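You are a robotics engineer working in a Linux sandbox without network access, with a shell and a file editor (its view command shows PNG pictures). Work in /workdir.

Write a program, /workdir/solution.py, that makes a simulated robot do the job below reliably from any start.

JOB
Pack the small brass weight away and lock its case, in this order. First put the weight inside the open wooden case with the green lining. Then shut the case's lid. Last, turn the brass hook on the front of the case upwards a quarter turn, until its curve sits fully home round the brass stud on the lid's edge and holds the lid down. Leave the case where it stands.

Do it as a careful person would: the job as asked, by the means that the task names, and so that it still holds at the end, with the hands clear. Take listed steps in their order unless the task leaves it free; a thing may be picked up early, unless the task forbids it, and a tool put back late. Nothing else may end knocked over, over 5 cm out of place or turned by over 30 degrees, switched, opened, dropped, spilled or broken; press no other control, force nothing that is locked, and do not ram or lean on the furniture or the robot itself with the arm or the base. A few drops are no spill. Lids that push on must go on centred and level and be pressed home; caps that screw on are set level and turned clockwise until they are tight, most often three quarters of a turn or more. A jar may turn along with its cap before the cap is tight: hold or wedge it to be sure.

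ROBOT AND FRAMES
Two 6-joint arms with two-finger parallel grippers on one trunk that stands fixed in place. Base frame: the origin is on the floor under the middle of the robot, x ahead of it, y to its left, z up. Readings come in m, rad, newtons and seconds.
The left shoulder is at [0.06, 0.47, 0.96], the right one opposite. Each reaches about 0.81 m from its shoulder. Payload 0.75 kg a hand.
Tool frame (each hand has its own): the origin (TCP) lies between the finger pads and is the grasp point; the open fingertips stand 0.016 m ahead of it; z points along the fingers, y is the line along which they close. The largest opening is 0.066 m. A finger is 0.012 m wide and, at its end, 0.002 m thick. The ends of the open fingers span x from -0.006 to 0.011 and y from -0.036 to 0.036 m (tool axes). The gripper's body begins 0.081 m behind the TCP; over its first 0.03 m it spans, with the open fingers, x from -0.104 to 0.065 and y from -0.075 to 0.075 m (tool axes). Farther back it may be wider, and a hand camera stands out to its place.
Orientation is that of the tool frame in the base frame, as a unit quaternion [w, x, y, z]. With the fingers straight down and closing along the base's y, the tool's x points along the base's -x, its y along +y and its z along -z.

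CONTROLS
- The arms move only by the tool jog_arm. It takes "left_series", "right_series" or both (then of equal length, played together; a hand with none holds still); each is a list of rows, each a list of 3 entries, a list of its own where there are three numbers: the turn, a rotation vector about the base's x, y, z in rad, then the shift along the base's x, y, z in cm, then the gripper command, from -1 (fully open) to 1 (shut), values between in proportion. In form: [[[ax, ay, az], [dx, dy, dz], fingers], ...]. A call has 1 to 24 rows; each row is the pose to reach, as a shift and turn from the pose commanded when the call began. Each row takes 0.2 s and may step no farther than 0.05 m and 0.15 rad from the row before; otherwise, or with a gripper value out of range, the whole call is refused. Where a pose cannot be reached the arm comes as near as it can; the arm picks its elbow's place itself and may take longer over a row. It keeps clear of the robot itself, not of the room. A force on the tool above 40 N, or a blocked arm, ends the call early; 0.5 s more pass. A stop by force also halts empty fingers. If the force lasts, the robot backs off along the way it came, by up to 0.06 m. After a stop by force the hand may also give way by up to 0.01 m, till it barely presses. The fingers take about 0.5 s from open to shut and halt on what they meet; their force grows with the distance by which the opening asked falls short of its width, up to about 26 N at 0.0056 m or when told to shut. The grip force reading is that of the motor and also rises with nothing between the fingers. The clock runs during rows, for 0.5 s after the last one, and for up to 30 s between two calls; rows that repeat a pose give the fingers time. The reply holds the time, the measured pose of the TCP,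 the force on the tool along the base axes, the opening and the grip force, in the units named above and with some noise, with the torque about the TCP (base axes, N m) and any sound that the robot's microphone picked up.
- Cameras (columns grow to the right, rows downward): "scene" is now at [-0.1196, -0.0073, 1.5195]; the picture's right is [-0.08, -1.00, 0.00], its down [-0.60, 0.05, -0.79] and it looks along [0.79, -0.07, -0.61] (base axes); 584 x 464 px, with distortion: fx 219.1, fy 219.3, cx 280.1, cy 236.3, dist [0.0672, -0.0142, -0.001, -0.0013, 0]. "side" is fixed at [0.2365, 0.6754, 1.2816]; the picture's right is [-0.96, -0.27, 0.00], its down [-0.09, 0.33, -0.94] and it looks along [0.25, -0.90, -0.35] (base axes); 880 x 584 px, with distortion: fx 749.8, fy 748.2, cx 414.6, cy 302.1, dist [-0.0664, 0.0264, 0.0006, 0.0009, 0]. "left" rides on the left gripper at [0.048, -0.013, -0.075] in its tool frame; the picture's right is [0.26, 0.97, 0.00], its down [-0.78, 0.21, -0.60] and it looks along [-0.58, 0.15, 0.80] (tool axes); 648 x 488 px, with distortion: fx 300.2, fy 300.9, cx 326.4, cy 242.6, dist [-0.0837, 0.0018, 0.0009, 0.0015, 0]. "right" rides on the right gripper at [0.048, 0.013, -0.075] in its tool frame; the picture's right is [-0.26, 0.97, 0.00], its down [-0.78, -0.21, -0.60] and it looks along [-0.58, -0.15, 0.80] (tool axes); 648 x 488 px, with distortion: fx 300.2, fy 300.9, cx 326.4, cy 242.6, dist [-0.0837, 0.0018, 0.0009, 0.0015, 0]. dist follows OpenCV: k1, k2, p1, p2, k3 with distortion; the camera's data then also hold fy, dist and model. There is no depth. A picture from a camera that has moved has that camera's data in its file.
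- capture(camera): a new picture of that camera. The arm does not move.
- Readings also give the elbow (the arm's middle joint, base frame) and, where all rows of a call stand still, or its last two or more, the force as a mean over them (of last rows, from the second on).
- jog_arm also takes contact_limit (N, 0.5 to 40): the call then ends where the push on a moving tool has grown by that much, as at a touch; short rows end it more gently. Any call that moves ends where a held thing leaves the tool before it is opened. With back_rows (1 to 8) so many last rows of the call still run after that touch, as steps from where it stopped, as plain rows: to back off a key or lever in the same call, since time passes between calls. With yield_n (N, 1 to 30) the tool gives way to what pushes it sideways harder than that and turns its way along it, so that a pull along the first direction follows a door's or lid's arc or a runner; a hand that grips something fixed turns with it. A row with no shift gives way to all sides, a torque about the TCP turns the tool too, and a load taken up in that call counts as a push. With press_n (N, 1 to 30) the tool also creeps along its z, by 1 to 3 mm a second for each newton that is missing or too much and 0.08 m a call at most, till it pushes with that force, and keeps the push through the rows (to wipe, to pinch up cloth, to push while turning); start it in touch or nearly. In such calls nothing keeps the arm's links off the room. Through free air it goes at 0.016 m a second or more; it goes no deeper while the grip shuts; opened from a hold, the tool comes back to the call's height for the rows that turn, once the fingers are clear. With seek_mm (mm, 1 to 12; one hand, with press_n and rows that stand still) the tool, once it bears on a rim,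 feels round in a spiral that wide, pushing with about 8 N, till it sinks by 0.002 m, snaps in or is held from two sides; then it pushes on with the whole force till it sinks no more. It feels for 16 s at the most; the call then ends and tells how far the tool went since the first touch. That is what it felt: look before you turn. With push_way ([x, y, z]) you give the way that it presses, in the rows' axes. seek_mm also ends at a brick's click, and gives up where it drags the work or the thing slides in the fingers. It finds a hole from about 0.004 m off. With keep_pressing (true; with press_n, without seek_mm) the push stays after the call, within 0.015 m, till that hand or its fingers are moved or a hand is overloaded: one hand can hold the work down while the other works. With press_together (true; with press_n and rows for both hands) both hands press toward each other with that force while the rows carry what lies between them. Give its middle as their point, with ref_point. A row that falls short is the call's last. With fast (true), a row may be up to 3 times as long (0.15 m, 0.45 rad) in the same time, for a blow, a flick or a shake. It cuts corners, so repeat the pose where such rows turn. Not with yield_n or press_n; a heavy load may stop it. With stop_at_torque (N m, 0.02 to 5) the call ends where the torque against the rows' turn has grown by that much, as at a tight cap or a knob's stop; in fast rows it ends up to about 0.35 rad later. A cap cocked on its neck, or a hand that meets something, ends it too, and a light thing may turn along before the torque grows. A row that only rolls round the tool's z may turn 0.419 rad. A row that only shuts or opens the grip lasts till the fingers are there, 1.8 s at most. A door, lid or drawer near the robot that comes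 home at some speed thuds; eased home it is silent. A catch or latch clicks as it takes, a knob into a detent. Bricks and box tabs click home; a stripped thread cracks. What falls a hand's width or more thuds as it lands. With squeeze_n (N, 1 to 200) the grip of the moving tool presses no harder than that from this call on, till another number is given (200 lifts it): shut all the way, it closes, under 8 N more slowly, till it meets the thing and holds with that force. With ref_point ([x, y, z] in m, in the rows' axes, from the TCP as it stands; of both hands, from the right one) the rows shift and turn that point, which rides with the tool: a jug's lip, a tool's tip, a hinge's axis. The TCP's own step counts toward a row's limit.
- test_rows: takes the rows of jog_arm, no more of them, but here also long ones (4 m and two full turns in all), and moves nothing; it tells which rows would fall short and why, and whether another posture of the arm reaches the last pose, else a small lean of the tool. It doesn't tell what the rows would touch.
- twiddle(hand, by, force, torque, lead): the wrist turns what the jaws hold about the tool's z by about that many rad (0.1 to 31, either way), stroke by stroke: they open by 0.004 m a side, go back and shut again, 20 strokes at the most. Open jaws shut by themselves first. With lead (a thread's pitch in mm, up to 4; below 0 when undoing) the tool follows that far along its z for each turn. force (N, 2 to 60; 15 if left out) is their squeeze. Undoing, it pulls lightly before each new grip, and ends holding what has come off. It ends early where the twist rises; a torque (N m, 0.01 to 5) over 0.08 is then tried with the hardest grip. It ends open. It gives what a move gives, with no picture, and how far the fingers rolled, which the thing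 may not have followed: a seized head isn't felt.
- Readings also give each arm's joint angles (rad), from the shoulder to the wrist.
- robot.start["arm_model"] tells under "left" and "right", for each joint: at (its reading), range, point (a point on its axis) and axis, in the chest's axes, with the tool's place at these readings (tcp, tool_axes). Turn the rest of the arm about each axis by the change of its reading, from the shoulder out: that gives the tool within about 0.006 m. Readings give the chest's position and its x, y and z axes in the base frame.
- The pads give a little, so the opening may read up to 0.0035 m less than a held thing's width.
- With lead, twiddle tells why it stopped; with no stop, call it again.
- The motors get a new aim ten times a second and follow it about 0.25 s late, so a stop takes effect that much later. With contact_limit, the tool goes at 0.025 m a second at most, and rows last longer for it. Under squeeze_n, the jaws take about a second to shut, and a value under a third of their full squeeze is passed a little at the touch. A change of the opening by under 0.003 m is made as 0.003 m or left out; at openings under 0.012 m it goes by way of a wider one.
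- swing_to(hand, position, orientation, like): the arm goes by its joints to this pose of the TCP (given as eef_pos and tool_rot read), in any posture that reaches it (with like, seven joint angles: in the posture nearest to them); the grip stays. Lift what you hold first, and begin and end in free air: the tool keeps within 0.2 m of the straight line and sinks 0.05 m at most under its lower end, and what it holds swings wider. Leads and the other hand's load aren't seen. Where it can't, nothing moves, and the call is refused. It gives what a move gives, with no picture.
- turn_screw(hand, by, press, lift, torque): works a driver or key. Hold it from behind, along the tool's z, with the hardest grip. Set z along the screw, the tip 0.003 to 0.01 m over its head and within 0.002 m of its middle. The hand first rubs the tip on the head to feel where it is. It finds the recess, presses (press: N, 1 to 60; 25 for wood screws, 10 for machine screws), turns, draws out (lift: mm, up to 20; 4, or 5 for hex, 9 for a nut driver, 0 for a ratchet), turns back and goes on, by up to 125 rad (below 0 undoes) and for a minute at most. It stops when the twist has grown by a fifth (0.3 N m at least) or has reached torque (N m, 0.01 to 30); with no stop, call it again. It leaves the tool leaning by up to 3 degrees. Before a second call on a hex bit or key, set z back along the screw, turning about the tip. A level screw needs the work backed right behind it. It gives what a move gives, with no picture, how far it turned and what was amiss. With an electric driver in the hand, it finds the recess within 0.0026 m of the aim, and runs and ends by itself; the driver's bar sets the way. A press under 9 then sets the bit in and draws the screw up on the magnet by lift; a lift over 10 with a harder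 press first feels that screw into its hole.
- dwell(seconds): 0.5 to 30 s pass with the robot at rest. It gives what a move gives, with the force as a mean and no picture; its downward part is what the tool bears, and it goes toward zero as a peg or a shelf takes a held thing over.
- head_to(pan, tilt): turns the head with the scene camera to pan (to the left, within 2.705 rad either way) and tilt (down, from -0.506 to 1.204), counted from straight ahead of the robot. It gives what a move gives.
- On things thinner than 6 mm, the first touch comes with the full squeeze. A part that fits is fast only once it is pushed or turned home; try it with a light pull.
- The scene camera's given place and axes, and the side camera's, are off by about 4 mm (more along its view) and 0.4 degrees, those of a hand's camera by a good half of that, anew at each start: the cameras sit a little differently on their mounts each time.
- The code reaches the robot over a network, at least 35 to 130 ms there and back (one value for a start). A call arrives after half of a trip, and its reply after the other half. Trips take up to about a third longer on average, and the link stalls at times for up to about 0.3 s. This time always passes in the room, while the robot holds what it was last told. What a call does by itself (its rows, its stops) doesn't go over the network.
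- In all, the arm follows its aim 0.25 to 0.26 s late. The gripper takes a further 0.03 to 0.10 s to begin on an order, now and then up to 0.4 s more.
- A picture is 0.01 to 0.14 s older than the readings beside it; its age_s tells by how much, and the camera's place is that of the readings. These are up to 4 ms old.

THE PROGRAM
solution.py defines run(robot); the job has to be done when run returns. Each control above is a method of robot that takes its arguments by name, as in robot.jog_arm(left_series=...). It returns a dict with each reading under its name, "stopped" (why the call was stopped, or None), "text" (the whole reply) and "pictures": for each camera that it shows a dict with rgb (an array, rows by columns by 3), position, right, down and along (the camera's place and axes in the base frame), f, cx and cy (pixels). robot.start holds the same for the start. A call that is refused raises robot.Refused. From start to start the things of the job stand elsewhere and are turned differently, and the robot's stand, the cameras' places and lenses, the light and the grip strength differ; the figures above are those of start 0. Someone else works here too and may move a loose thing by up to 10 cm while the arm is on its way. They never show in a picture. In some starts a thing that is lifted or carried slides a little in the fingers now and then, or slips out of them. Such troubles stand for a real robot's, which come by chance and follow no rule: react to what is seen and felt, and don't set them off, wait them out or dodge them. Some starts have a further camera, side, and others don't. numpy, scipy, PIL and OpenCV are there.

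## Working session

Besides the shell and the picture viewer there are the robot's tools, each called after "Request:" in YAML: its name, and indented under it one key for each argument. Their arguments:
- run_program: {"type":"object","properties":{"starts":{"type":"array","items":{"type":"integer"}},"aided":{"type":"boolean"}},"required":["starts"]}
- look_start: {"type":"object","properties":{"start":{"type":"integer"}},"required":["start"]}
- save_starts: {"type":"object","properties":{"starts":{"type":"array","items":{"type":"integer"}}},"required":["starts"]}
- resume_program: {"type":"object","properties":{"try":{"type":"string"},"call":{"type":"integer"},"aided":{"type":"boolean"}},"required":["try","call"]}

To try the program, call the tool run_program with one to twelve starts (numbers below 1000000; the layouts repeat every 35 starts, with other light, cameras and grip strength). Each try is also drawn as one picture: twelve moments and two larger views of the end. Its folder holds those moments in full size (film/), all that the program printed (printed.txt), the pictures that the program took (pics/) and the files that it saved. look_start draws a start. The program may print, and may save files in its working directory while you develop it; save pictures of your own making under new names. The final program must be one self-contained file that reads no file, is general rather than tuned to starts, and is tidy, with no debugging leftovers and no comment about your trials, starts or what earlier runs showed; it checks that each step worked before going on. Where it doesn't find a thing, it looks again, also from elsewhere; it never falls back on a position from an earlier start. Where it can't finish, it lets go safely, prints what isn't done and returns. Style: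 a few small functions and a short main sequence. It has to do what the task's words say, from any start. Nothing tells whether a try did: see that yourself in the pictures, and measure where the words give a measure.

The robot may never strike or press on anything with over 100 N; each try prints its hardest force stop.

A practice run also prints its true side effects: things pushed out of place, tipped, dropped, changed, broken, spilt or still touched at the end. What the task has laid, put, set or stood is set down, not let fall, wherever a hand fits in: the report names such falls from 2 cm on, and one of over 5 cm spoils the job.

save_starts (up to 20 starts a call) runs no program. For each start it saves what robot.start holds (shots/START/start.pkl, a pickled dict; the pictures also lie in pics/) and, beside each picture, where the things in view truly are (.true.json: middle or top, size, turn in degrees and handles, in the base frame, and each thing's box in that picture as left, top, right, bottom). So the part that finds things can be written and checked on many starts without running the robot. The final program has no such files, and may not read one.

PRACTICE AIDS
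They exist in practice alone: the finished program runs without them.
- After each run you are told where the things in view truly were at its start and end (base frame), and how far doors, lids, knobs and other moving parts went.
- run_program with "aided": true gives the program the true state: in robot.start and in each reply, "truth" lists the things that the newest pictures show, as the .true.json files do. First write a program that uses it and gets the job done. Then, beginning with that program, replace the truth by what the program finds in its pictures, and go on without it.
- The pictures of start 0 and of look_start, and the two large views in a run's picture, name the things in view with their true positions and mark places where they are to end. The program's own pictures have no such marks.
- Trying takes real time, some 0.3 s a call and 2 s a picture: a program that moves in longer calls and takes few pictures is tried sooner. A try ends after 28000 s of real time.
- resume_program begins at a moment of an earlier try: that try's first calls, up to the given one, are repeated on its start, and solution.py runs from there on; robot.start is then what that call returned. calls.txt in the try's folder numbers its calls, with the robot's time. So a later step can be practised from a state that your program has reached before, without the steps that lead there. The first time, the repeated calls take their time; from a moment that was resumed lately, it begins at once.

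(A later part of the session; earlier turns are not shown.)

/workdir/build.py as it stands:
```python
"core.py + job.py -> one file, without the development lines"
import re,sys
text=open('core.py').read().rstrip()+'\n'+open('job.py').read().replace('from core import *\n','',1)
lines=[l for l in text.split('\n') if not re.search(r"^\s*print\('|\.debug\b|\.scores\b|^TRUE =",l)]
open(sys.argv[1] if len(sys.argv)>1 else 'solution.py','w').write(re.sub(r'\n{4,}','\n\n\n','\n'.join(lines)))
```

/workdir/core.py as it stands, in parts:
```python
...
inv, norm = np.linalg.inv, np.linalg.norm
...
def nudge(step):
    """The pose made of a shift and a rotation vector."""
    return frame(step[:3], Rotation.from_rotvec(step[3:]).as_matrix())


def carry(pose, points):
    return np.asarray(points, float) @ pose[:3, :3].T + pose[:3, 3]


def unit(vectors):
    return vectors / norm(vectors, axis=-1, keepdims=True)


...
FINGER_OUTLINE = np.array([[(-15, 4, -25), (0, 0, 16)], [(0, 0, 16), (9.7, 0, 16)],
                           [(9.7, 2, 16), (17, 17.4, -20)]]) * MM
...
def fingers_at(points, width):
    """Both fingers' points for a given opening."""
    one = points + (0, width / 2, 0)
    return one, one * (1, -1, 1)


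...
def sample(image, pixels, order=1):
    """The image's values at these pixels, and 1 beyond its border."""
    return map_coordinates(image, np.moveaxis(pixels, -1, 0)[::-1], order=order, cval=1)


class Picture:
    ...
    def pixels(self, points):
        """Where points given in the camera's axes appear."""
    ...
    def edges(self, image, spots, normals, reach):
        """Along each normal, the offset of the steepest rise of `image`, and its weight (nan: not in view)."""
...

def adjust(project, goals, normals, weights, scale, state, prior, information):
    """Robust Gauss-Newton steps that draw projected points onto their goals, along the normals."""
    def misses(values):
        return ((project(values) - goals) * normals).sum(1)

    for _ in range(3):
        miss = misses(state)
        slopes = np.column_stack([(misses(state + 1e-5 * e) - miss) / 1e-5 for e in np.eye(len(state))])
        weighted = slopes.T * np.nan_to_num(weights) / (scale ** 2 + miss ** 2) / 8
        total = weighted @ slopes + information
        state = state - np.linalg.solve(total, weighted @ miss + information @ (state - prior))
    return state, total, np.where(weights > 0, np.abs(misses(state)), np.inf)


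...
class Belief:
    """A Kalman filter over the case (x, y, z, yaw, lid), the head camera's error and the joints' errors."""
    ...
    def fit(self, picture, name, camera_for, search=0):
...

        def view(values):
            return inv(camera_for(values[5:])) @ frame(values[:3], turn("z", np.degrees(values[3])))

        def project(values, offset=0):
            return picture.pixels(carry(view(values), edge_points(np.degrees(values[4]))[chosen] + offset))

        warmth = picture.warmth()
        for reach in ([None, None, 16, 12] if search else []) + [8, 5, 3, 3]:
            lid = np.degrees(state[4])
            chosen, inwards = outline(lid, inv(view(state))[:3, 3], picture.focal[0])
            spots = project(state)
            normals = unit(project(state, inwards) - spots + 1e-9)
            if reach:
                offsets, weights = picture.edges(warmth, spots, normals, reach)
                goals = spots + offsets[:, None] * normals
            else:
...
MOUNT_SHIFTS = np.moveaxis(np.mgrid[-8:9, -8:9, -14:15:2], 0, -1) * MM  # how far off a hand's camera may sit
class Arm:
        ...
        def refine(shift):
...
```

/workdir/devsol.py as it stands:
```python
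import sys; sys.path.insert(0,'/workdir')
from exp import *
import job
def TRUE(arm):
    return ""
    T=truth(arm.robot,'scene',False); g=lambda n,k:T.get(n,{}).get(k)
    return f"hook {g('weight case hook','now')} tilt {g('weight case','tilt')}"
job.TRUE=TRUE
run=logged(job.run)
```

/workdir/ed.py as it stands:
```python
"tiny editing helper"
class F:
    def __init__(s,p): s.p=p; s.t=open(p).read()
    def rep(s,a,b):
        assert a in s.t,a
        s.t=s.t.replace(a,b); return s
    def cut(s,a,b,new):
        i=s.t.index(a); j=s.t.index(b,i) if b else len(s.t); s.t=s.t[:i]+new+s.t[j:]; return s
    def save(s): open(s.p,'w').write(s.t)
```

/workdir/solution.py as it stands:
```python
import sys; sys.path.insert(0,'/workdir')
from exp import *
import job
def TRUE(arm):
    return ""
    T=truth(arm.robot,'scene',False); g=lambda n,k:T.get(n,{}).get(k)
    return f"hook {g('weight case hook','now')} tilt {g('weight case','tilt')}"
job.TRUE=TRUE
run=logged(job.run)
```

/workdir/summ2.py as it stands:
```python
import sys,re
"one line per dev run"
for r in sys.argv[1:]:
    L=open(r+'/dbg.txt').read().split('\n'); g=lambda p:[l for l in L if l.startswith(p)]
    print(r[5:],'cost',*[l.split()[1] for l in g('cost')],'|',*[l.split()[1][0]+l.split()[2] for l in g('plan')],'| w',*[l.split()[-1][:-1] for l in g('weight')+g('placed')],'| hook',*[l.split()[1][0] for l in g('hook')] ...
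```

View /workdir/v/a.png

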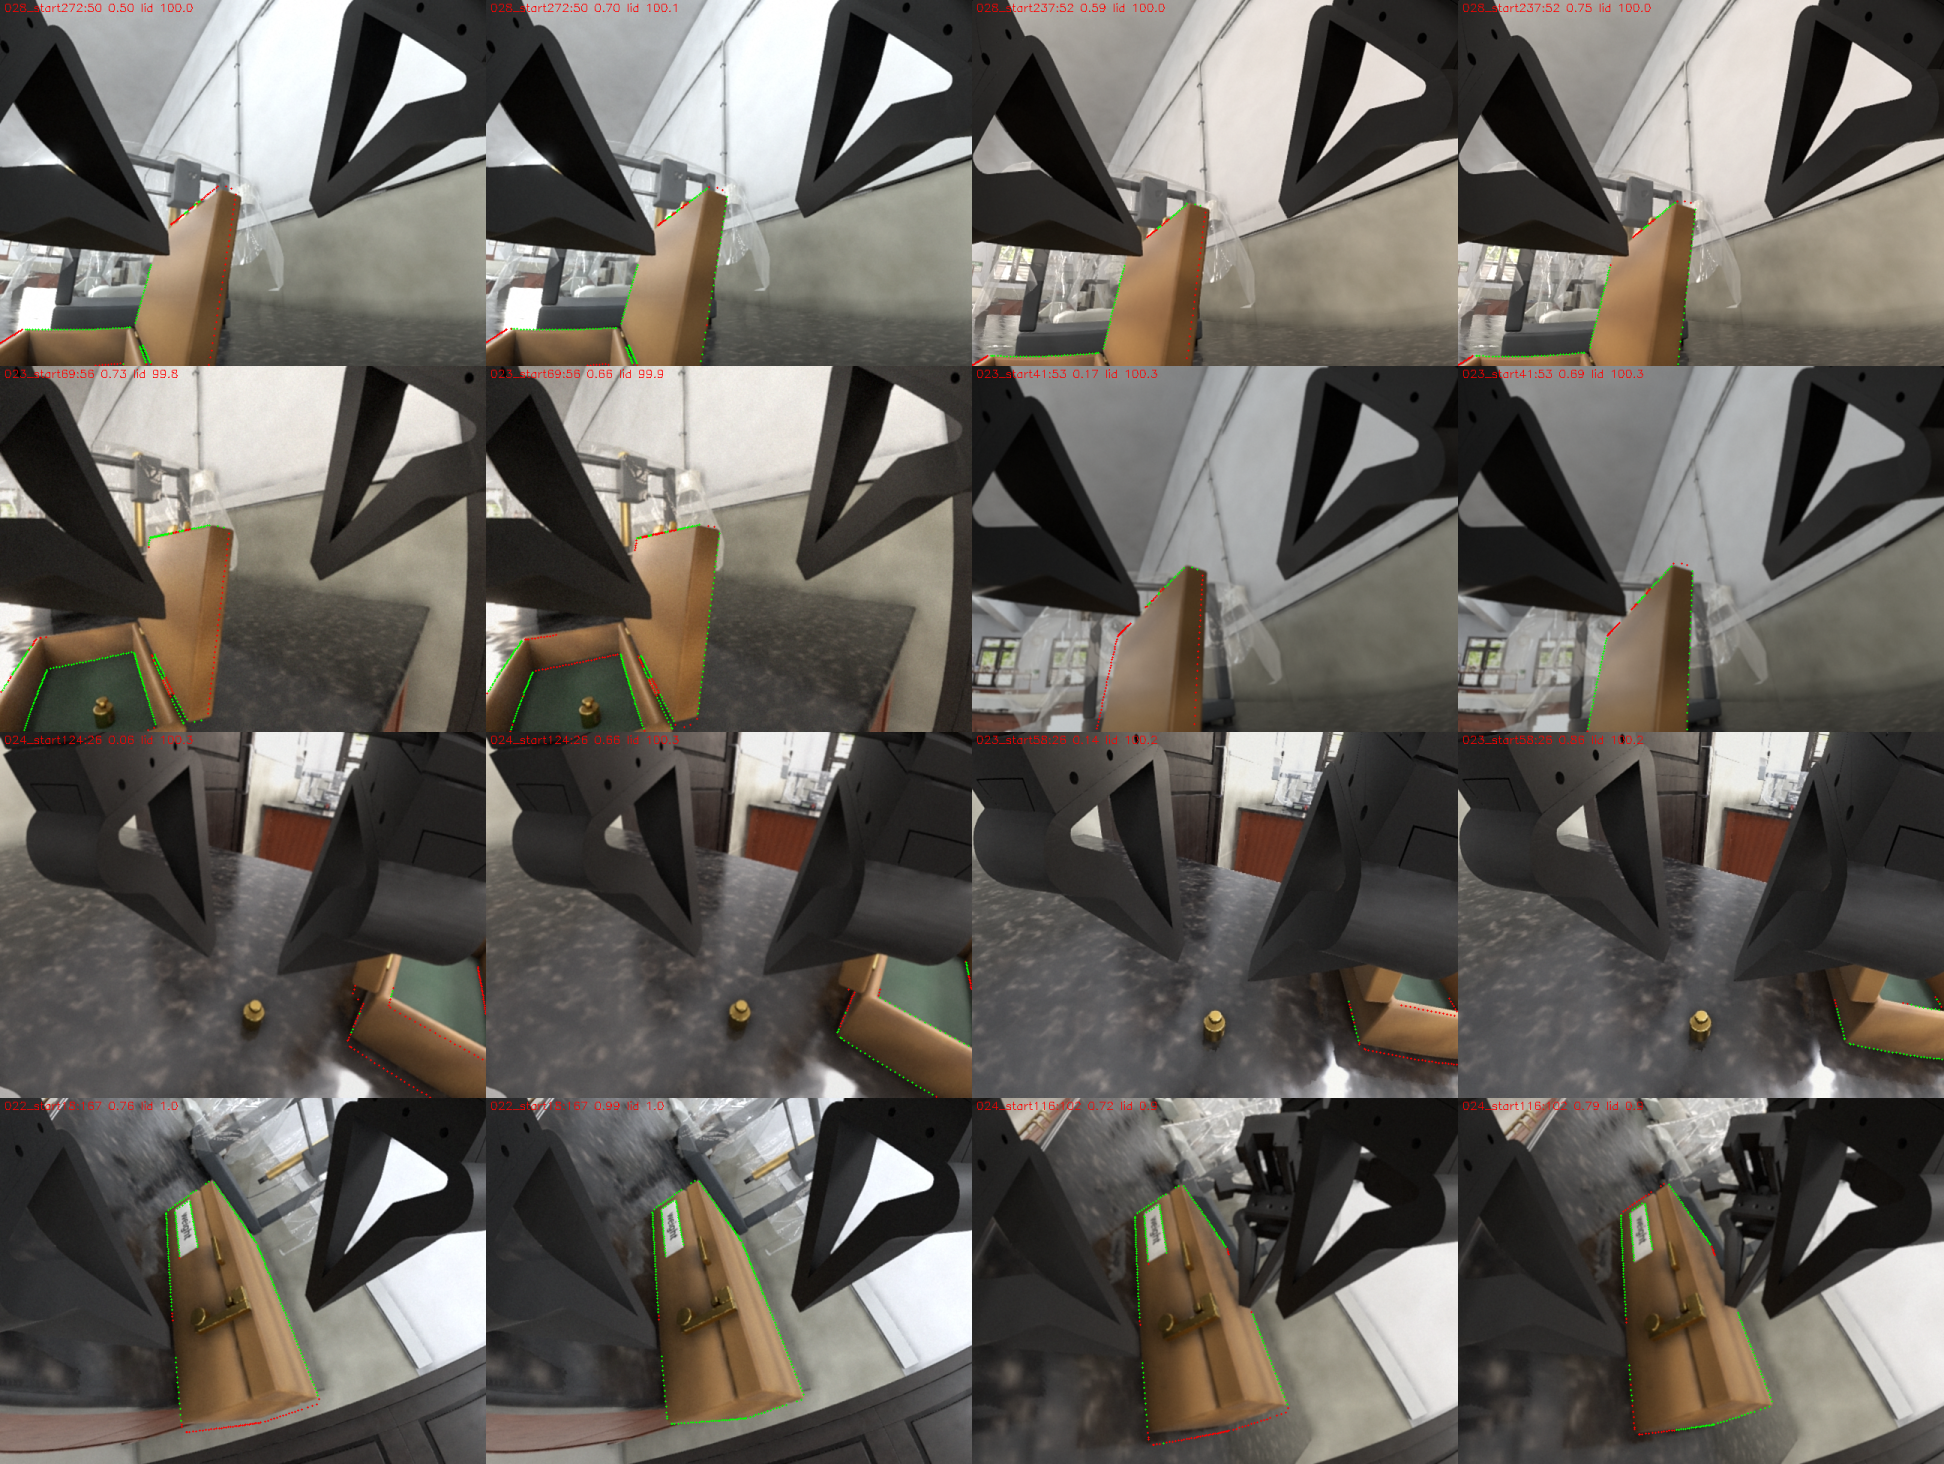

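```bash
cd /workdir && python3 - <<'E'
from ed import F
F('core.py').rep("for reach in ([None, None, 16, 12] if search else []) + [8, 5, 3, 3]:","for reach in ([None, None] if search else []) + [16, 12, 8, 5, 3, 3]:").save()
E
sed -n '/def gauge_mount/,/def look/p' core.py; cp devsol.py solution.py
```

```text
    def gauge_mount(self, picture):
        """Find where the camera truly sits on the hand, from the fingertips' outline."""
        shares = [np.linspace(0, 1, n)[1:-1, None] for n in (26, 8, 26)]
        points = np.vstack([a + (b - a) * s for (a, b), s in zip(FINGER_OUTLINE, shares)])
        along = np.vstack([unit(b - a) + 0 * s for (a, b), s in zip(FINGER_OUTLINE, shares)])
        points, ahead, inside = (np.vstack(fingers_at(p, self.width))
                                 for p in (points, points + 1e-4 * along, 0 * points + (0.003, 0.004, 0)))

        def project(error, which=points):
            return picture.pixels(carry(inv(self.given_mount @ nudge(error)), which))

        def refine(shift):
            error = np.r_[shift, 0, 0, 0]
            for reach in (5, 3, 3):
                spots = project(error)
                offsets, weights = picture.edges(brightness, spots, normals, reach)
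                error, total, misses = adjust(project, spots + offsets[:, None] * normals, normals, weights,
                                              reach / 5, error, self.mount_error, self.mount_information)
            return np.mean(misses < 1.5), error, total

        brightness = 90 * np.log(picture.rgb.mean(2) + 30)
        edge, further, within = (project(self.mount_error, which) for which in (points, ahead, inside))
        normals = unit(further - edge)[:, ::-1] * (1, -1)
        normals *= np.sign(((edge - within) * normals).sum(1, keepdims=True))
        trials = picture.pixels(carry(inv(self.given_mount), points) - MOUNT_SHIFTS[..., None, :])
        rises = sample(brightness, trials + 3 * normals) - sample(brightness, trials - 3 * normals)
        contrast = np.tanh(rises / 20).sum(-1)
        peaks = contrast == maximum_filter(contrast, 3)
        share, error, total = max(map(refine, MOUNT_SHIFTS[peaks][np.argsort(-contrast[peaks])[:8]]),
                                  key=lambda found: found[0])
        if share > 0.7:
            self.mount_error, self.mount_information, self.gauged = error, total, True
            self.belief.loosen(Belief.PARTS[self.side], 0.004)

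    def look(self, search=0, gauge=False):
```

Request:
run_program:
  starts: [379,54]
  aided: true

```text
start 379: the program ran to its end; ended at 308 s after 111 calls; force stops 0; side effects: none; picture: runs/033_start379/film.png
truly, at the start (base frame, m): 20 gram weight middle [0.464, 0.079, 0.86], turned -119.0 degrees; weight case middle [0.55, 0.05, 0.872], turned -90.0 degrees; weight case lid middle [0.622, 0.05, 0.947], turned to 100.0 degrees (shut 0.0, open 100.0); weight case hook middle [0.491, -0.008, 0.873], turned to 90.0 degrees (shut 0.0, open 90.0); travelling microscope screw drum middle [0.554, 0.368, 1.12], turned to 0.0 degrees (shut 0.0, open 3600.0)
truly, at the end (base frame, m): 20 gram weight middle [0.564, 0.08, 0.868], turned -103.0 degrees; weight case middle [0.556, 0.053, 0.872], turned -89.0 degrees; weight case lid middle [0.556, 0.053, 0.902], turned to -0.0 degrees (shut 0.0, open 100.0); weight case hook middle [0.498, 0.004, 0.889], turned to 0.0 degrees (shut 0.0, open 90.0); travelling microscope screw drum middle [0.554, 0.368, 1.12], turned to 0.0 degrees (shut 0.0, open 3600.0)
truly, parts that move: weight case lid turns from 0 (shut) to 100 (open) degrees: 100 at the start, -0 to 100 on the way, -0 at the end; weight case hook turns from 0 (shut) to 90 (open) degrees: 90 at the start, -0 to 90 on the way, 0 at the end; travelling microscope screw drum turns from 0 (shut) to 3600 (open) degrees: 0 at the start, 0 to 0 on the way, 0 at the end; microscope bench third top drawer slides from 0 (shut) to 370 (open) mm: 0 at the start, 0 to 0 on the way, 0 at the end; microscope bench third upper drawer slides from 0 (shut) to 370 (open) mm: 0 at the start, 0 to 0 on the way, 0 at the end; travelling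 microscope carriage slides from 0 (shut) to 50 (open) mm: 0 at the start, 0 to 0 on the way, 0 at the end
Done.

start 54: the program ran to its end; ended at 344 s after 114 calls; force stops 0; side effects: none; picture: runs/033_start54/film.png
truly, at the start (base frame, m): 20 gram weight middle [0.59, 0.199, 0.86], turned -14.0 degrees; weight case middle [0.446, 0.092, 0.872], turned -104.0 degrees; weight case lid middle [0.516, 0.074, 0.947], turned to 100.0 degrees (shut 0.0, open 100.0); weight case hook middle [0.375, 0.05, 0.873], turned to 90.0 degrees (shut 0.0, open 90.0); travelling microscope screw drum middle [0.554, 0.368, 1.12], turned to 0.0 degrees (shut 0.0, open 3600.0); travelling microscope cover middle [0.733, 0.392, 1.06], its own corners [[0.981, 0.544, 0.85], [0.513, 0.555, 0.85], [0.509, 0.258, 0.877], [0.967, 0.309, 0.915]], 23% lying open
truly, at the end (base frame, m): 20 gram weight middle [0.465, 0.079, 0.868], turned 14.0 degrees; weight case middle [0.449, 0.093, 0.872], turned -105.0 degrees; weight case lid middle [0.448, 0.093, 0.902], turned to -0.0 degrees (shut 0.0, open 100.0); weight case hook middle [0.379, 0.062, 0.889], turned to 0.0 degrees (shut 0.0, open 90.0); travelling microscope screw drum middle [0.554, 0.368, 1.12], turned to 0.0 degrees (shut 0.0, open 3600.0)
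truly, parts that move: weight case lid turns from 0 (shut) to 100 (open) degrees: 100 at the start, -0 to 100 on the way, -0 at the end; weight case hook turns from 0 (shut) to 90 (open) degrees: 90 at the start, -0 to 90 on the way, 0 at the end; travelling microscope screw drum turns from 0 (shut) to 3600 (open) degrees: 0 at the start, 0 to 0 on the way, 0 at the end; microscope bench third top drawer slides from 0 (shut) to 370 (open) mm: 0 at the start, 0 to 0 on the way, 0 at the end; travelling microscope carriage slides from 0 (shut) to 50 (open) mm: 0 at the start, 0 to 0 on the way, 0 at the end; microscope bench third upper drawer slides from 0 (shut) to 370 (open) mm: 0 at the start, 0 to 0 on the way, 0 at the end
Done.
```

```bash
cd /workdir && python3 summ2.py runs/033_start379 runs/033_start54 && python3 - <<'E'
from ed import F
f=F('core.py')
f.cut('''        shares = [np.linspace(0, 1, n)[1:-1, None] for n in (26, 8, 26)]
''','''        def refine(shift):''','''        def project(error, which):
            return picture.pixels(carry(inv(self.given_mount @ nudge(error)), which))

''')
f.cut('''        def refine(shift):''','''        if share > 0.7:''','''        def refine(shift):
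            error = np.r_[shift, 0, 0, 0]
            for reach in (5, 3, 3):
                spots = project(error)
                offsets, weights = picture.edges(brightness, spots, normals, reach)
                error, total, misses = adjust(project, spots + offsets[:, None] * normals, normals, weights,
                                              reach / 5, error, self.mount_error, self.mount_information)
            return np.mean(misses < 1.5), error, total

        brightness = 90 * np.log(picture.rgb.mean(2) + 30)
        trials = picture.pixels(carry(inv(self.given_mount), points) - MOUNT_SHIFTS[..., None, :])
        rises = sample(brightness, trials + 3 * normals) - sample(brightness, trials - 3 * normals)
        contrast = np.tanh(rises / 20).sum(-1)
        peaks = contrast == maximum_filter(contrast, 3)
        likely = MOUNT_SHIFTS[peaks][np.argsort(-contrast[peaks])[:8]]
        share, error, total = max(map(refine, likely), key=lambda found: found[0])
''')
f.rep('''        def project(error, which):
            return picture.pixels(carry(inv(self.given_mount @ nudge(error)), which))
''','''        points, normals = finger_outline(picture, self.mount, self.width)

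        def project(error):
            return picture.pixels(carry(inv(self.given_mount @ nudge(error)), points))
''')
f.rep('''def adjust(project,''','''def finger_outline(picture, mount, width):
    """Points along both fingertips' outline, and the way out of the finger at each in the picture."""
    points = np.vstack([np.linspace(a, b, n)[1:-1] for (a, b), n in zip(FINGER_OUTLINE, (26, 8, 26))])
    along = np.repeat(unit(FINGER_OUTLINE[:, 1] - FINGER_OUTLINE[:, 0]), (24, 6, 24), axis=0)
    both = [np.vstack(fingers_at(p, width)) for p in (points, points + 1e-4 * along, 0 * points + (0.003, 0.004, 0))]
    spots, ahead, inside = (picture.pixels(carry(inv(mount), p)) for p in both)
    normals = unit(ahead - spots)[:, ::-1] * (1, -1)
    return both[0], normals * np.sign(((spots - inside) * normals).sum(1, keepdims=True))


def adjust(project,''')
f.save()
E
sed -n '/def gauge_mount/,/def look/p' core.py; OMP_NUM_THREADS=1 python3 t23.py; python3 build.py; awk 'length>120{print FILENAME": "FNR}' solution.py; python3 -m pyflakes solution.py 2>&1 | head; grep -n "print(\|debug\|open(" solution.py; diff good_029.py solution.py | head -120; cp solution.py good_034.py; md5sum solution.py
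```

```text
033_start379 cost 1.34 0.8 2.22 | l32 | w 0.96 0.92 1.04 | hook r -2/0.69/1.4 91/0.65/1.4 92/0.72/1.3 | nomatch
033_start54 cost 6.86 0.75 2.3 | l42 | w 1.0 0.97 0.83 | hook l -1/0.64/0.8 94/0.67/0.9 91/0.68/1.0 | nomatch
    def gauge_mount(self, picture):
        """Find where the camera truly sits on the hand, from the fingertips' outline."""
        points, normals = finger_outline(picture, self.mount, self.width)

        def project(error):
            return picture.pixels(carry(inv(self.given_mount @ nudge(error)), points))

        def refine(shift):
            error = np.r_[shift, 0, 0, 0]
            for reach in (5, 3, 3):
                spots = project(error)
                offsets, weights = picture.edges(brightness, spots, normals, reach)
                error, total, misses = adjust(project, spots + offsets[:, None] * normals, normals, weights,
                                              reach / 5, error, self.mount_error, self.mount_information)
            return np.mean(misses < 1.5), error, total

        brightness = 90 * np.log(picture.rgb.mean(2) + 30)
        trials = picture.pixels(carry(inv(self.given_mount), points) - MOUNT_SHIFTS[..., None, :])
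        rises = sample(brightness, trials + 3 * normals) - sample(brightness, trials - 3 * normals)
        contrast = np.tanh(rises / 20).sum(-1)
        peaks = contrast == maximum_filter(contrast, 3)
        likely = MOUNT_SHIFTS[peaks][np.argsort(-contrast[peaks])[:8]]
        share, error, total = max(map(refine, likely), key=lambda found: found[0])
        if share > 0.7:
            self.mount_error, self.mount_information, self.gauged = error, total, True
            self.belief.loosen(Belief.PARTS[self.side], 0.004)

    def look(self, search=0, gauge=False):
203 gauged new 199 old 194 time 0.10806908396077274
017_start8 12 right False [0. 0. 0.] old False [ 0.1  1.5 -1.6]
019_start28 11 right False [0. 0. 0.] old False [ 1.1 -1.1 -4.8]
019_start28 13 right False [0. 0. 0.] old False [ 1.1 -1.1 -4.8]
019_start28 36 right False [0. 0. 0.] old True [ 1.1 -1.1 -4.8]
023_start54 12 right True [-4.9 -3.1 -4.2] old False [0. 0. 0.]
023_start54 14 right True [-4.7 -3.3 -3.9] old False [0. 0. 0.]
023_start54 16 right True [-4.8 -3.2 -4.1] old False [0. 0. 0.]
032_start379 12 right True [-3.9 -1.5  9.3] old False [0. 0. 0.]
032_start379 14 right True [-4.  -1.6  9.4] old False [0. 0. 0.]
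032_start379 16 right True [-4.  -1.5  9.1] old False [0. 0. 0.]
python3.13: No module named pyflakes
1133:            print(f"{step.__name__}: {trouble}")
1145:    print("Not done: " + ", ".join(step.__name__ for step in to_do) if to_do else "Done.")
6c6
< from scipy.ndimage import gaussian_filter1d, map_coordinates
---
> from scipy.ndimage import gaussian_filter1d, map_coordinates, maximum_filter
209a210,214
> def sample(image, pixels, order=1):
>     """The image's values at these pixels, and 1 beyond its border."""
>     return map_coordinates(image, np.moveaxis(pixels, -1, 0)[::-1], order=order, cval=1)
> 
> 
265,267c270,272
<         where = np.moveaxis(spots[:, None] + steps[:, None] * normals[:, None], -1, 0)[::-1]
<         covered = map_coordinates(self.hidden, where, order=0, cval=1) > 0
<         profile = np.where(covered, np.nan, map_coordinates(image, where, order=1))
---
>         where = spots[:, None] + steps[:, None] * normals[:, None]
>         covered = sample(self.hidden, where, order=0) > 0
>         profile = np.where(covered, np.nan, sample(image, where))
276a282,291
> def finger_outline(picture, mount, width):
>     """Points along both fingertips' outline, and the way out of the finger at each in the picture."""
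>     points = np.vstack([np.linspace(a, b, n)[1:-1] for (a, b), n in zip(FINGER_OUTLINE, (26, 8, 26))])
>     along = np.repeat(unit(FINGER_OUTLINE[:, 1] - FINGER_OUTLINE[:, 0]), (24, 6, 24), axis=0)
>     both = [np.vstack(fingers_at(p, width)) for p in (points, points + 1e-4 * along, 0 * points + (0.003, 0.004, 0))]
>     spots, ahead, inside = (picture.pixels(carry(inv(mount), p)) for p in both)
>     normals = unit(ahead - spots)[:, ::-1] * (1, -1)
>     return both[0], normals * np.sign(((spots - inside) * normals).sum(1, keepdims=True))
> 
> 
357c372
<         for reach in ([None, None, 16, 12] if search else []) + [8, 5, 3, 3]:
---
>         for reach in ([None, None] if search else []) + [16, 12, 8, 5, 3, 3]:
391a407
> MOUNT_SHIFTS = np.moveaxis(np.mgrid[-8:9, -8:9, -14:15:2], 0, -1) * MM  # how far off a hand's camera may sit
410c426
<         self.mount_information = np.diag(np.array([0.0025] * 3 + [0.004] * 3) ** -2)
---
>         self.mount_information = np.diag(np.array([0.0025] * 2 + [0.004] * 4) ** -2)
611,615c627,630
<         shares = [np.linspace(0, 1, n)[1:-1, None] for n in (26, 8, 26)]
<         points = np.vstack([a + (b - a) * s for (a, b), s in zip(FINGER_OUTLINE, shares)])
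<         along = np.vstack([unit(b - a) + 0 * s for (a, b), s in zip(FINGER_OUTLINE, shares)])
<         points, ahead, inside = (np.vstack(fingers_at(p, self.width))
<                                  for p in (points, points + 1e-4 * along, 0 * points + (0.003, 0.004, 0)))
---
>         points, normals = finger_outline(picture, self.mount, self.width)
> 
>         def project(error):
>             return picture.pixels(carry(inv(self.given_mount @ nudge(error)), points))
617,618c632,639
<         def project(error, which=points):
<             return picture.pixels(carry(inv(self.given_mount @ nudge(error)), which))
---
>         def refine(shift):
>             error = np.r_[shift, 0, 0, 0]
>             for reach in (5, 3, 3):
>                 spots = project(error)
>                 offsets, weights = picture.edges(brightness, spots, normals, reach)
>                 error, total, misses = adjust(project, spots + offsets[:, None] * normals, normals, weights,
>                                               reach / 5, error, self.mount_error, self.mount_information)
>             return np.mean(misses < 1.5), error, total
621,629c642,648
<         error = self.mount_error
<         for reach in (20, 12, 8, 5, 3, 3):
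<             spots = project(error)
<             normals = unit(project(error, ahead) - spots)[:, ::-1] * (1, -1)
<             normals *= np.sign(((spots - project(error, inside)) * normals).sum(1, keepdims=True))
<             offsets, weights = picture.edges(brightness, spots, normals, reach)
<             error, total, misses = adjust(project, spots + offsets[:, None] * normals, normals, weights,
<                                           max(reach / 5, 0.5), error, self.mount_error, self.mount_information)
<         if np.mean(misses < 1.5) > 0.7:
---
>         trials = picture.pixels(carry(inv(self.given_mount), points) - MOUNT_SHIFTS[..., None, :])
>         rises = sample(brightness, trials + 3 * normals) - sample(brightness, trials - 3 * normals)
>         contrast = np.tanh(rises / 20).sum(-1)
>         peaks = contrast == maximum_filter(contrast, 3)
>         likely = MOUNT_SHIFTS[peaks][np.argsort(-contrast[peaks])[:8]]
>         share, error, total = max(map(refine, likely), key=lambda found: found[0])
>         if share > 0.7:
e3def5741b29b7a65353562a00119452  solution.py
```

Request:
run_program:
  starts: [420,421,422,423,424,425,426,427,428,429,430,431]

```text
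start 420: the program ran to its end; ended at 310 s after 114 calls; force stops 0; side effects: none; picture: runs/034_start420/film.png
truly, at the start (base frame, m): 20 gram weight middle [0.466, 0.151, 0.86], turned 46.0 degrees; weight case middle [0.55, 0.05, 0.872], turned -90.0 degrees; weight case lid middle [0.622, 0.05, 0.947], turned to 100.0 degrees (shut 0.0, open 100.0); weight case hook middle [0.491, -0.008, 0.873], turned to 90.0 degrees (shut 0.0, open 90.0); travelling microscope screw drum middle [0.554, 0.368, 1.12], turned to 0.0 degrees (shut 0.0, open 3600.0)
truly, at the end (base frame, m): 20 gram weight middle [0.559, 0.081, 0.868], turned 40.0 degrees; weight case middle [0.553, 0.052, 0.872], turned -90.0 degrees; weight case lid middle [0.553, 0.052, 0.902], turned to -0.0 degrees (shut 0.0, open 100.0); weight case hook middle [0.494, 0.003, 0.889], turned to 0.0 degrees (shut 0.0, open 90.0); travelling microscope screw drum middle [0.554, 0.368, 1.12], turned to 0.0 degrees (shut 0.0, open 3600.0)
truly, parts that move: weight case lid turns from 0 (shut) to 100 (open) degrees: 100 at the start, -0 to 100 on the way, -0 at the end; weight case hook turns from 0 (shut) to 90 (open) degrees: 90 at the start, -0 to 90 on the way, 0 at the end; travelling microscope screw drum turns from 0 (shut) to 3600 (open) degrees: 0 at the start, 0 to 0 on the way, 0 at the end; microscope bench third top drawer slides from 0 (shut) to 370 (open) mm: 0 at the start, 0 to 0 on the way, 0 at the end; microscope bench third upper drawer slides from 0 (shut) to 370 (open) mm: 0 at the start, 0 to 0 on the way, 0 at the end; travelling microscope carriage slides from 0 (shut) to 50 (open) mm: 0 at the start, 0 to 0 on the way, 0 at the end
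Done.

start 421: the program ran to its end; ended at 325 s after 115 calls; force stops 0; side effects: none; picture: runs/034_start421/film.png
truly, at the start (base frame, m): 20 gram weight middle [0.591, 0.242, 0.86], turned -119.0 degrees; weight case middle [0.55, 0.1, 0.872], turned -90.0 degrees; weight case lid middle [0.622, 0.1, 0.947], turned to 100.0 degrees (shut 0.0, open 100.0); weight case hook middle [0.491, 0.042, 0.873], turned to 90.0 degrees (shut 0.0, open 90.0); objective pot cap middle [0.41, 0.96, 0.893], turned 180.0 degrees; objective pot middle [0.41, 0.96, 0.873], turned 180.0 degrees; 10x eyepiece middle [0.645, 0.928, 1.221], turned -90.0 degrees; travelling microscope screw drum middle [0.554, 0.418, 1.12], turned to 0.0 degrees (shut 0.0, open 3600.0); 10x eyepiece middle [0.645, 0.992, 1.221], turned -90.0 degrees
truly, at the end (base frame, m): 20 gram weight middle [0.562, 0.111, 0.868], turned -111.0 degrees; weight case middle [0.552, 0.101, 0.872], turned -91.0 degrees; weight case lid middle [0.552, 0.101, 0.902], turned to -0.0 degrees (shut 0.0, open 100.0); weight case hook middle [0.493, 0.053, 0.889], turned to 0.0 degrees (shut 0.0, open 90.0); travelling microscope screw drum middle [0.554, 0.418, 1.12], turned to 0.0 degrees (shut 0.0, open 3600.0)
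truly, parts that move: weight case lid turns from 0 (shut) to 100 (open) degrees: 100 at the start, -0 to 100 on the way, -0 at the end; weight case hook turns from 0 (shut) to 90 (open) degrees: 90 at the start, -0 to 90 on the way, 0 at the end; travelling microscope screw drum turns from 0 (shut) to 3600 (open) degrees: 0 at the start, 0 to 0 on the way, 0 at the end; travelling microscope zero button slides from 0 (shut) to 3 (open) mm: -0 at the start, -0 to -0 on the way, -0 at the end; travelling microscope carriage slides from 0 (shut) to 50 (open) mm: 0 at the start, 0 to 0 on the way, 0 at the end; microscope bench third top drawer slides from 0 (shut) to 370 (open) mm: 0 at the start, 0 to 0 on the way, 0 at the end; microscope bench third upper drawer slides from 0 (shut) to 370 (open) mm: 0 at the start, 0 to 0 on the way, 0 at the end
Done.

start 422: the program ran to its end; ended at 353 s after 116 calls; force stops 0; side effects: none; picture: runs/034_start422/film.png
truly, at the start (base frame, m): 20 gram weight middle [0.433, 0.162, 0.86], turned -112.0 degrees; weight case middle [0.508, -0.004, 0.872], turned -78.0 degrees; weight case lid middle [0.579, 0.011, 0.947], turned to 100.0 degrees (shut 0.0, open 100.0); weight case hook middle [0.462, -0.073, 0.873], turned to 90.0 degrees (shut 0.0, open 90.0); travelling microscope screw drum middle [0.554, 0.368, 1.12], turned to 0.0 degrees (shut 0.0, open 3600.0)
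truly, at the end (base frame, m): 20 gram weight middle [0.509, 0.021, 0.868], turned -113.0 degrees; weight case middle [0.512, -0.001, 0.872], turned -78.0 degrees; weight case lid middle [0.511, -0.001, 0.902], turned to -0.0 degrees (shut 0.0, open 100.0); weight case hook middle [0.464, -0.061, 0.889], turned to 0.0 degrees (shut 0.0, open 90.0); travelling microscope screw drum middle [0.554, 0.368, 1.12], turned to 0.0 degrees (shut 0.0, open 3600.0)
truly, parts that move: weight case lid turns from 0 (shut) to 100 (open) degrees: 100 at the start, -0 to 100 on the way, -0 at the end; weight case hook turns from 0 (shut) to 90 (open) degrees: 90 at the start, -0 to 90 on the way, 0 at the end; travelling microscope screw drum turns from 0 (shut) to 3600 (open) degrees: 0 at the start, 0 to 0 on the way, 0 at the end; microscope bench third top drawer slides from 0 (shut) to 370 (open) mm: 0 at the start, 0 to 0 on the way, 0 at the end; microscope bench third upper drawer slides from 0 (shut) to 370 (open) mm: 0 at the start, 0 to 0 on the way, 0 at the end
Done.

start 423: the program ran to its end; ended at 362 s after 142 calls; force stops 0; side effects: none; picture: runs/034_start423/film.png
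truly, at the start (base frame, m): 20 gram weight middle [0.488, 0.19, 0.86], turned -74.0 degrees; weight case middle [0.6, -0.075, 0.872], turned -86.0 degrees; weight case lid middle [0.672, -0.07, 0.947], turned to 100.0 degrees (shut 0.0, open 100.0); weight case hook middle [0.546, -0.138, 0.873], turned to 90.0 degrees (shut 0.0, open 90.0); travelling microscope screw drum middle [0.554, 0.368, 1.12], turned to 0.0 degrees (shut 0.0, open 3600.0)
truly, at the end (base frame, m): 20 gram weight middle [0.614, -0.103, 0.868], turned 179.0 degrees; weight case middle [0.603, -0.067, 0.872], turned -85.0 degrees; weight case lid middle [0.603, -0.067, 0.902], turned to -0.0 degrees (shut 0.0, open 100.0); weight case hook middle [0.549, -0.121, 0.889], turned to 0.0 degrees (shut 0.0, open 90.0); travelling microscope screw drum middle [0.554, 0.368, 1.12], turned to 0.0 degrees (shut 0.0, open 3600.0)
truly, parts that move: weight case lid turns from 0 (shut) to 100 (open) degrees: 100 at the start, -0 to 100 on the way, -0 at the end; weight case hook turns from 0 (shut) to 90 (open) degrees: 90 at the start, -0 to 90 on the way, 0 at the end; travelling microscope screw drum turns from 0 (shut) to 3600 (open) degrees: 0 at the start, 0 to 0 on the way, 0 at the end; microscope bench third top drawer slides from 0 (shut) to 370 (open) mm: 0 at the start, 0 to 0 on the way, 0 at the end; microscope bench third upper drawer slides from 0 (shut) to 370 (open) mm: 0 at the start, 0 to 0 on the way, 0 at the end; travelling microscope carriage slides from 0 (shut) to 50 (open) mm: 0 at the start, 0 to 0 on the way, 0 at the end
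Done.

start 424: the program ran to its end; ended at 337 s after 123 calls; force stops 0; side effects: none; picture: runs/034_start424/film.png
truly, at the start (base frame, m): 20 gram weight middle [0.397, 0.107, 0.86], turned 169.0 degrees; weight case middle [0.57, 0.044, 0.872], turned -99.0 degrees; weight case lid middle [0.642, 0.033, 0.947], turned to 100.0 degrees (shut 0.0, open 100.0); weight case hook middle [0.503, -0.005, 0.873], turned to 90.0 degrees (shut 0.0, open 90.0); travelling microscope screw drum middle [0.554, 0.318, 1.12], turned to 0.0 degrees (shut 0.0, open 3600.0)
truly, at the end (base frame, m): 20 gram weight middle [0.583, 0.077, 0.868], turned 170.0 degrees; weight case middle [0.573, 0.046, 0.872], turned -99.0 degrees; weight case lid middle [0.573, 0.046, 0.902], turned to -0.0 degrees (shut 0.0, open 100.0); weight case hook middle [0.508, 0.008, 0.889], turned to 0.0 degrees (shut 0.0, open 90.0); travelling microscope screw drum middle [0.554, 0.318, 1.12], turned to 0.0 degrees (shut 0.0, open 3600.0)
truly, parts that move: weight case lid turns from 0 (shut) to 100 (open) degrees: 100 at the start, -0 to 100 on the way, -0 at the end; weight case hook turns from 0 (shut) to 90 (open) degrees: 90 at the start, -0 to 90 on the way, 0 at the end; travelling microscope screw drum turns from 0 (shut) to 3600 (open) degrees: 0 at the start, 0 to 0 on the way, 0 at the end; microscope bench third top drawer slides from 0 (shut) to 370 (open) mm: 0 at the start, 0 to 0 on the way, 0 at the end; microscope bench third upper drawer slides from 0 (shut) to 370 (open) mm: 0 at the start, 0 to 0 on the way, 0 at the end; travelling microscope carriage slides from 0 (shut) to 50 (open) mm: 0 at the start, 0 to 0 on the way, 0 at the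 end
Done.

start 425: the program ran to its end; ended at 323 s after 119 calls; force stops 0; side effects: none; picture: runs/034_start425/film.png
truly, at the start (base frame, m): 20 gram weight middle [0.396, 0.068, 0.86], turned 171.0 degrees; weight case middle [0.486, -0.033, 0.872], turned -82.0 degrees; weight case lid middle [0.558, -0.024, 0.947], turned to 100.0 degrees (shut 0.0, open 100.0); weight case hook middle [0.436, -0.099, 0.873], turned to 90.0 degrees (shut 0.0, open 90.0); travelling microscope screw drum middle [0.554, 0.318, 1.12], turned to 0.0 degrees (shut 0.0, open 3600.0)
truly, at the end (base frame, m): 20 gram weight middle [0.501, -0.031, 0.868], turned 176.0 degrees; weight case middle [0.49, -0.026, 0.872], turned -81.0 degrees; weight case lid middle [0.49, -0.026, 0.902], turned to -0.0 degrees (shut 0.0, open 100.0); weight case hook middle [0.439, -0.083, 0.889], turned to 0.0 degrees (shut 0.0, open 90.0); travelling microscope screw drum middle [0.554, 0.318, 1.12], turned to 0.0 degrees (shut 0.0, open 3600.0)
truly, parts that move: weight case lid turns from 0 (shut) to 100 (open) degrees: 100 at the start, -0 to 100 on the way, -0 at the end; weight case hook turns from 0 (shut) to 90 (open) degrees: 90 at the start, -0 to 90 on the way, 0 at the end; travelling microscope screw drum turns from 0 (shut) to 3600 (open) degrees: 0 at the start, 0 to 0 on the way, 0 at the end; microscope bench third top drawer slides from 0 (shut) to 370 (open) mm: 0 at the start, 0 to 0 on the way, 0 at the end; microscope bench third upper drawer slides from 0 (shut) to 370 (open) mm: 0 at the start, 0 to 0 on the way, 0 at the end
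Done.

start 426: the program ran to its end; ended at 302 s after 104 calls; force stops 0; side effects: none; picture: runs/034_start426/film.png
truly, at the start (base frame, m): 20 gram weight middle [0.458, 0.19, 0.86], turned -100.0 degrees; weight case middle [0.56, -0.001, 0.872], turned -84.0 degrees; weight case lid middle [0.632, 0.007, 0.947], turned to 100.0 degrees (shut 0.0, open 100.0); weight case hook middle [0.508, -0.066, 0.873], turned to 90.0 degrees (shut 0.0, open 90.0); travelling microscope screw drum middle [0.554, 0.368, 1.12], turned to 0.0 degrees (shut 0.0, open 3600.0)
truly, at the end (base frame, m): 20 gram weight middle [0.565, 0.037, 0.868], turned -125.0 degrees; weight case middle [0.562, 0.007, 0.872], turned -83.0 degrees; weight case lid middle [0.562, 0.007, 0.902], turned to -0.0 degrees (shut 0.0, open 100.0); weight case hook middle [0.51, -0.048, 0.889], turned to 0.0 degrees (shut 0.0, open 90.0); travelling microscope screw drum middle [0.554, 0.368, 1.12], turned to 0.0 degrees (shut 0.0, open 3600.0)
truly, parts that move: weight case lid turns from 0 (shut) to 100 (open) degrees: 100 at the start, -0 to 100 on the way, -0 at the end; weight case hook turns from 0 (shut) to 90 (open) degrees: 90 at the start, -0 to 90 on the way, 0 at the end; travelling microscope screw drum turns from 0 (shut) to 3600 (open) degrees: 0 at the start, 0 to 0 on the way, 0 at the end; microscope bench third top drawer slides from 0 (shut) to 370 (open) mm: 0 at the start, 0 to 0 on the way, 0 at the end; microscope bench third upper drawer slides from 0 (shut) to 370 (open) mm: 0 at the start, 0 to 0 on the way, 0 at the end; travelling microscope carriage slides from 0 (shut) to 50 (open) mm: 0 at the start, 0 to 0 on the way, 0 at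 the end
Done.

start 427: the program ran to its end; ended at 366 s after 125 calls; force stops 0; side effects: none; picture: runs/034_start427/film.png
truly, at the start (base frame, m): 20 gram weight middle [0.445, 0.231, 0.86], turned -179.0 degrees; weight case middle [0.566, 0.093, 0.872], turned -101.0 degrees; weight case lid middle [0.637, 0.079, 0.947], turned to 100.0 degrees (shut 0.0, open 100.0); weight case hook middle [0.497, 0.047, 0.873], turned to 90.0 degrees (shut 0.0, open 90.0); travelling microscope screw drum middle [0.554, 0.418, 1.12], turned to 0.0 degrees (shut 0.0, open 3600.0)
truly, at the end (base frame, m): 20 gram weight middle [0.581, 0.107, 0.868], turned 153.0 degrees; weight case middle [0.566, 0.093, 0.872], turned -101.0 degrees; weight case lid middle [0.566, 0.093, 0.902], turned to -0.0 degrees (shut 0.0, open 100.0); weight case hook middle [0.499, 0.057, 0.889], turned to 0.0 degrees (shut 0.0, open 90.0); travelling microscope screw drum middle [0.554, 0.418, 1.12], turned to 0.0 degrees (shut 0.0, open 3600.0)
truly, parts that move: weight case lid turns from 0 (shut) to 100 (open) degrees: 100 at the start, -0 to 100 on the way, -0 at the end; weight case hook turns from 0 (shut) to 90 (open) degrees: 90 at the start, -0 to 90 on the way, 0 at the end; travelling microscope screw drum turns from 0 (shut) to 3600 (open) degrees: 0 at the start, 0 to 0 on the way, 0 at the end; microscope bench third top drawer slides from 0 (shut) to 370 (open) mm: 0 at the start, 0 to 0 on the way, 0 at the end; microscope bench third upper drawer slides from 0 (shut) to 370 (open) mm: 0 at the start, 0 to 0 on the way, 0 at the end; travelling microscope carriage slides from 0 (shut) to 50 (open) mm: 0 at the start, 0 to 0 on the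 way, 0 at the end
Done.

start 428: the program ran to its end; ended at 301 s after 113 calls; force stops 0; side effects: none; picture: runs/034_start428/film.png
truly, at the start (base frame, m): 20 gram weight middle [0.436, 0.106, 0.86], turned -97.0 degrees; weight case middle [0.501, -0.113, 0.872], turned -84.0 degrees; weight case lid middle [0.573, -0.105, 0.947], turned to 100.0 degrees (shut 0.0, open 100.0); weight case hook middle [0.449, -0.178, 0.873], turned to 90.0 degrees (shut 0.0, open 90.0); travelling microscope screw drum middle [0.554, 0.318, 1.12], turned to 0.0 degrees (shut 0.0, open 3600.0); travelling microscope cover middle [0.732, 0.342, 1.06], its own corners [[0.981, 0.494, 0.85], [0.512, 0.505, 0.85], [0.509, 0.208, 0.877], [0.967, 0.259, 0.915]], 23% lying open; travelling microscope middle [0.73, 0.37, 1.025], turned 180.0 degrees; travelling microscope carriage middle [0.775, 0.334, 1.14], slid to 0.0 (shut 0.0, open 0.05); objective pot cap middle [0.41, 0.86, 0.893], turned 180.0 degrees
truly, at the end (base frame, m): 20 gram weight middle [0.521, -0.094, 0.868], turned -149.0 degrees; weight case middle [0.503, -0.111, 0.872], turned -83.0 degrees; weight case lid middle [0.503, -0.111, 0.902], turned to -0.0 degrees (shut 0.0, open 100.0); weight case hook middle [0.451, -0.166, 0.889], turned to 0.0 degrees (shut 0.0, open 90.0); travelling microscope screw drum middle [0.554, 0.318, 1.12], turned to 0.0 degrees (shut 0.0, open 3600.0)
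truly, parts that move: weight case lid turns from 0 (shut) to 100 (open) degrees: 100 at the start, -0 to 100 on the way, -0 at the end; weight case hook turns from 0 (shut) to 90 (open) degrees: 90 at the start, -0 to 90 on the way, 0 at the end; travelling microscope screw drum turns from 0 (shut) to 3600 (open) degrees: 0 at the start, 0 to 0 on the way, 0 at the end; travelling microscope carriage slides from 0 (shut) to 50 (open) mm: 0 at the start, 0 to 0 on the way, 0 at the end; microscope bench third top drawer slides from 0 (shut) to 370 (open) mm: 0 at the start, 0 to 0 on the way, 0 at the end; microscope bench third upper drawer slides from 0 (shut) to 370 (open) mm: 0 at the start, 0 to 0 on the way, 0 at the end
Done.

start 429: the program ran to its end; ended at 323 s after 112 calls; force stops 0; side effects: none; picture: runs/034_start429/film.png
truly, at the start (base frame, m): 20 gram weight middle [0.441, 0.056, 0.86], turned 72.0 degrees; weight case middle [0.494, -0.097, 0.872], turned -102.0 degrees; weight case lid middle [0.565, -0.112, 0.947], turned to 100.0 degrees (shut 0.0, open 100.0); weight case hook middle [0.425, -0.142, 0.873], turned to 90.0 degrees (shut 0.0, open 90.0); travelling microscope screw drum middle [0.554, 0.318, 1.12], turned to 0.0 degrees (shut 0.0, open 3600.0)
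truly, at the end (base frame, m): 20 gram weight middle [0.509, -0.096, 0.868], turned 32.0 degrees; weight case middle [0.497, -0.094, 0.872], turned -102.0 degrees; weight case lid middle [0.497, -0.094, 0.902], turned to -0.0 degrees (shut 0.0, open 100.0); weight case hook middle [0.429, -0.129, 0.889], turned to 0.0 degrees (shut 0.0, open 90.0); travelling microscope screw drum middle [0.554, 0.318, 1.12], turned to 0.0 degrees (shut 0.0, open 3600.0)
truly, parts that move: weight case lid turns from 0 (shut) to 100 (open) degrees: 100 at the start, -0 to 100 on the way, -0 at the end; weight case hook turns from 0 (shut) to 90 (open) degrees: 90 at the start, -0 to 90 on the way, 0 at the end; travelling microscope screw drum turns from 0 (shut) to 3600 (open) degrees: 0 at the start, 0 to 0 on the way, 0 at the end; microscope bench third top drawer slides from 0 (shut) to 370 (open) mm: 0 at the start, 0 to 0 on the way, 0 at the end; microscope bench third upper drawer slides from 0 (shut) to 370 (open) mm: 0 at the start, 0 to 0 on the way, 0 at the end
Done.

start 430: the program ran to its end; ended at 312 s after 117 calls; force stops 0; side effects: none; picture: runs/034_start430/film.png
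truly, at the start (base frame, m): 20 gram weight middle [0.445, -0.014, 0.86], turned 53.0 degrees; weight case middle [0.624, -0.118, 0.872], turned -95.0 degrees; weight case lid middle [0.696, -0.125, 0.947], turned to 100.0 degrees (shut 0.0, open 100.0); weight case hook middle [0.56, -0.171, 0.873], turned to 90.0 degrees (shut 0.0, open 90.0); travelling microscope screw drum middle [0.554, 0.168, 1.12], turned to 0.0 degrees (shut 0.0, open 3600.0)
truly, at the end (base frame, m): 20 gram weight middle [0.634, -0.15, 0.868], turned 10.0 degrees; weight case middle [0.628, -0.114, 0.872], turned -95.0 degrees; weight case lid middle [0.628, -0.114, 0.902], turned to -0.0 degrees (shut 0.0, open 100.0); weight case hook middle [0.566, -0.157, 0.889], turned to 0.0 degrees (shut 0.0, open 90.0); travelling microscope screw drum middle [0.554, 0.168, 1.12], turned to 0.0 degrees (shut 0.0, open 3600.0)
truly, parts that move: weight case lid turns from 0 (shut) to 100 (open) degrees: 100 at the start, -0 to 100 on the way, -0 at the end; weight case hook turns from 0 (shut) to 90 (open) degrees: 90 at the start, -0 to 90 on the way, 0 at the end; travelling microscope screw drum turns from 0 (shut) to 3600 (open) degrees: 0 at the start, 0 to 0 on the way, 0 at the end; microscope bench third top drawer slides from 0 (shut) to 370 (open) mm: 0 at the start, 0 to 0 on the way, 0 at the end; microscope bench third upper drawer slides from 0 (shut) to 370 (open) mm: 0 at the start, 0 to 0 on the way, 0 at the end; travelling microscope carriage slides from 0 (shut) to 50 (open) mm: 0 at the start, 0 to 0 on the way, 0 at the end
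Done.

start 431: the program ran to its end; ended at 362 s after 111 calls; force stops 0; side effects: none; picture: runs/034_start431/film.png
truly, at the start (base frame, m): 20 gram weight middle [0.387, 0.081, 0.86], turned -38.0 degrees; weight case middle [0.476, -0.026, 0.872], turned -90.0 degrees; weight case lid middle [0.548, -0.026, 0.947], turned to 100.0 degrees (shut 0.0, open 100.0); weight case hook middle [0.417, -0.085, 0.873], turned to 90.0 degrees (shut 0.0, open 90.0); travelling microscope screw drum middle [0.554, 0.318, 1.12], turned to 0.0 degrees (shut 0.0, open 3600.0)
truly, at the end (base frame, m): 20 gram weight middle [0.49, 0.009, 0.868], turned -40.0 degrees; weight case middle [0.479, -0.023, 0.872], turned -90.0 degrees; weight case lid middle [0.479, -0.023, 0.902], turned to -0.0 degrees (shut 0.0, open 100.0); weight case hook middle [0.42, -0.071, 0.889], turned to 0.0 degrees (shut 0.0, open 90.0); travelling microscope screw drum middle [0.554, 0.318, 1.12], turned to 0.0 degrees (shut 0.0, open 3600.0)
truly, parts that move: weight case lid turns from 0 (shut) to 100 (open) degrees: 100 at the start, -0 to 100 on the way, -0 at the end; weight case hook turns from 0 (shut) to 90 (open) degrees: 90 at the start, -0 to 90 on the way, 0 at the end; travelling microscope screw drum turns from 0 (shut) to 3600 (open) degrees: 0 at the start, 0 to 0 on the way, 0 at the end; microscope bench third top drawer slides from 0 (shut) to 370 (open) mm: 0 at the start, 0 to 0 on the way, 0 at the end; microscope bench third upper drawer slides from 0 (shut) to 370 (open) mm: 0 at the start, 0 to 0 on the way, 0 at the end
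Done.
```

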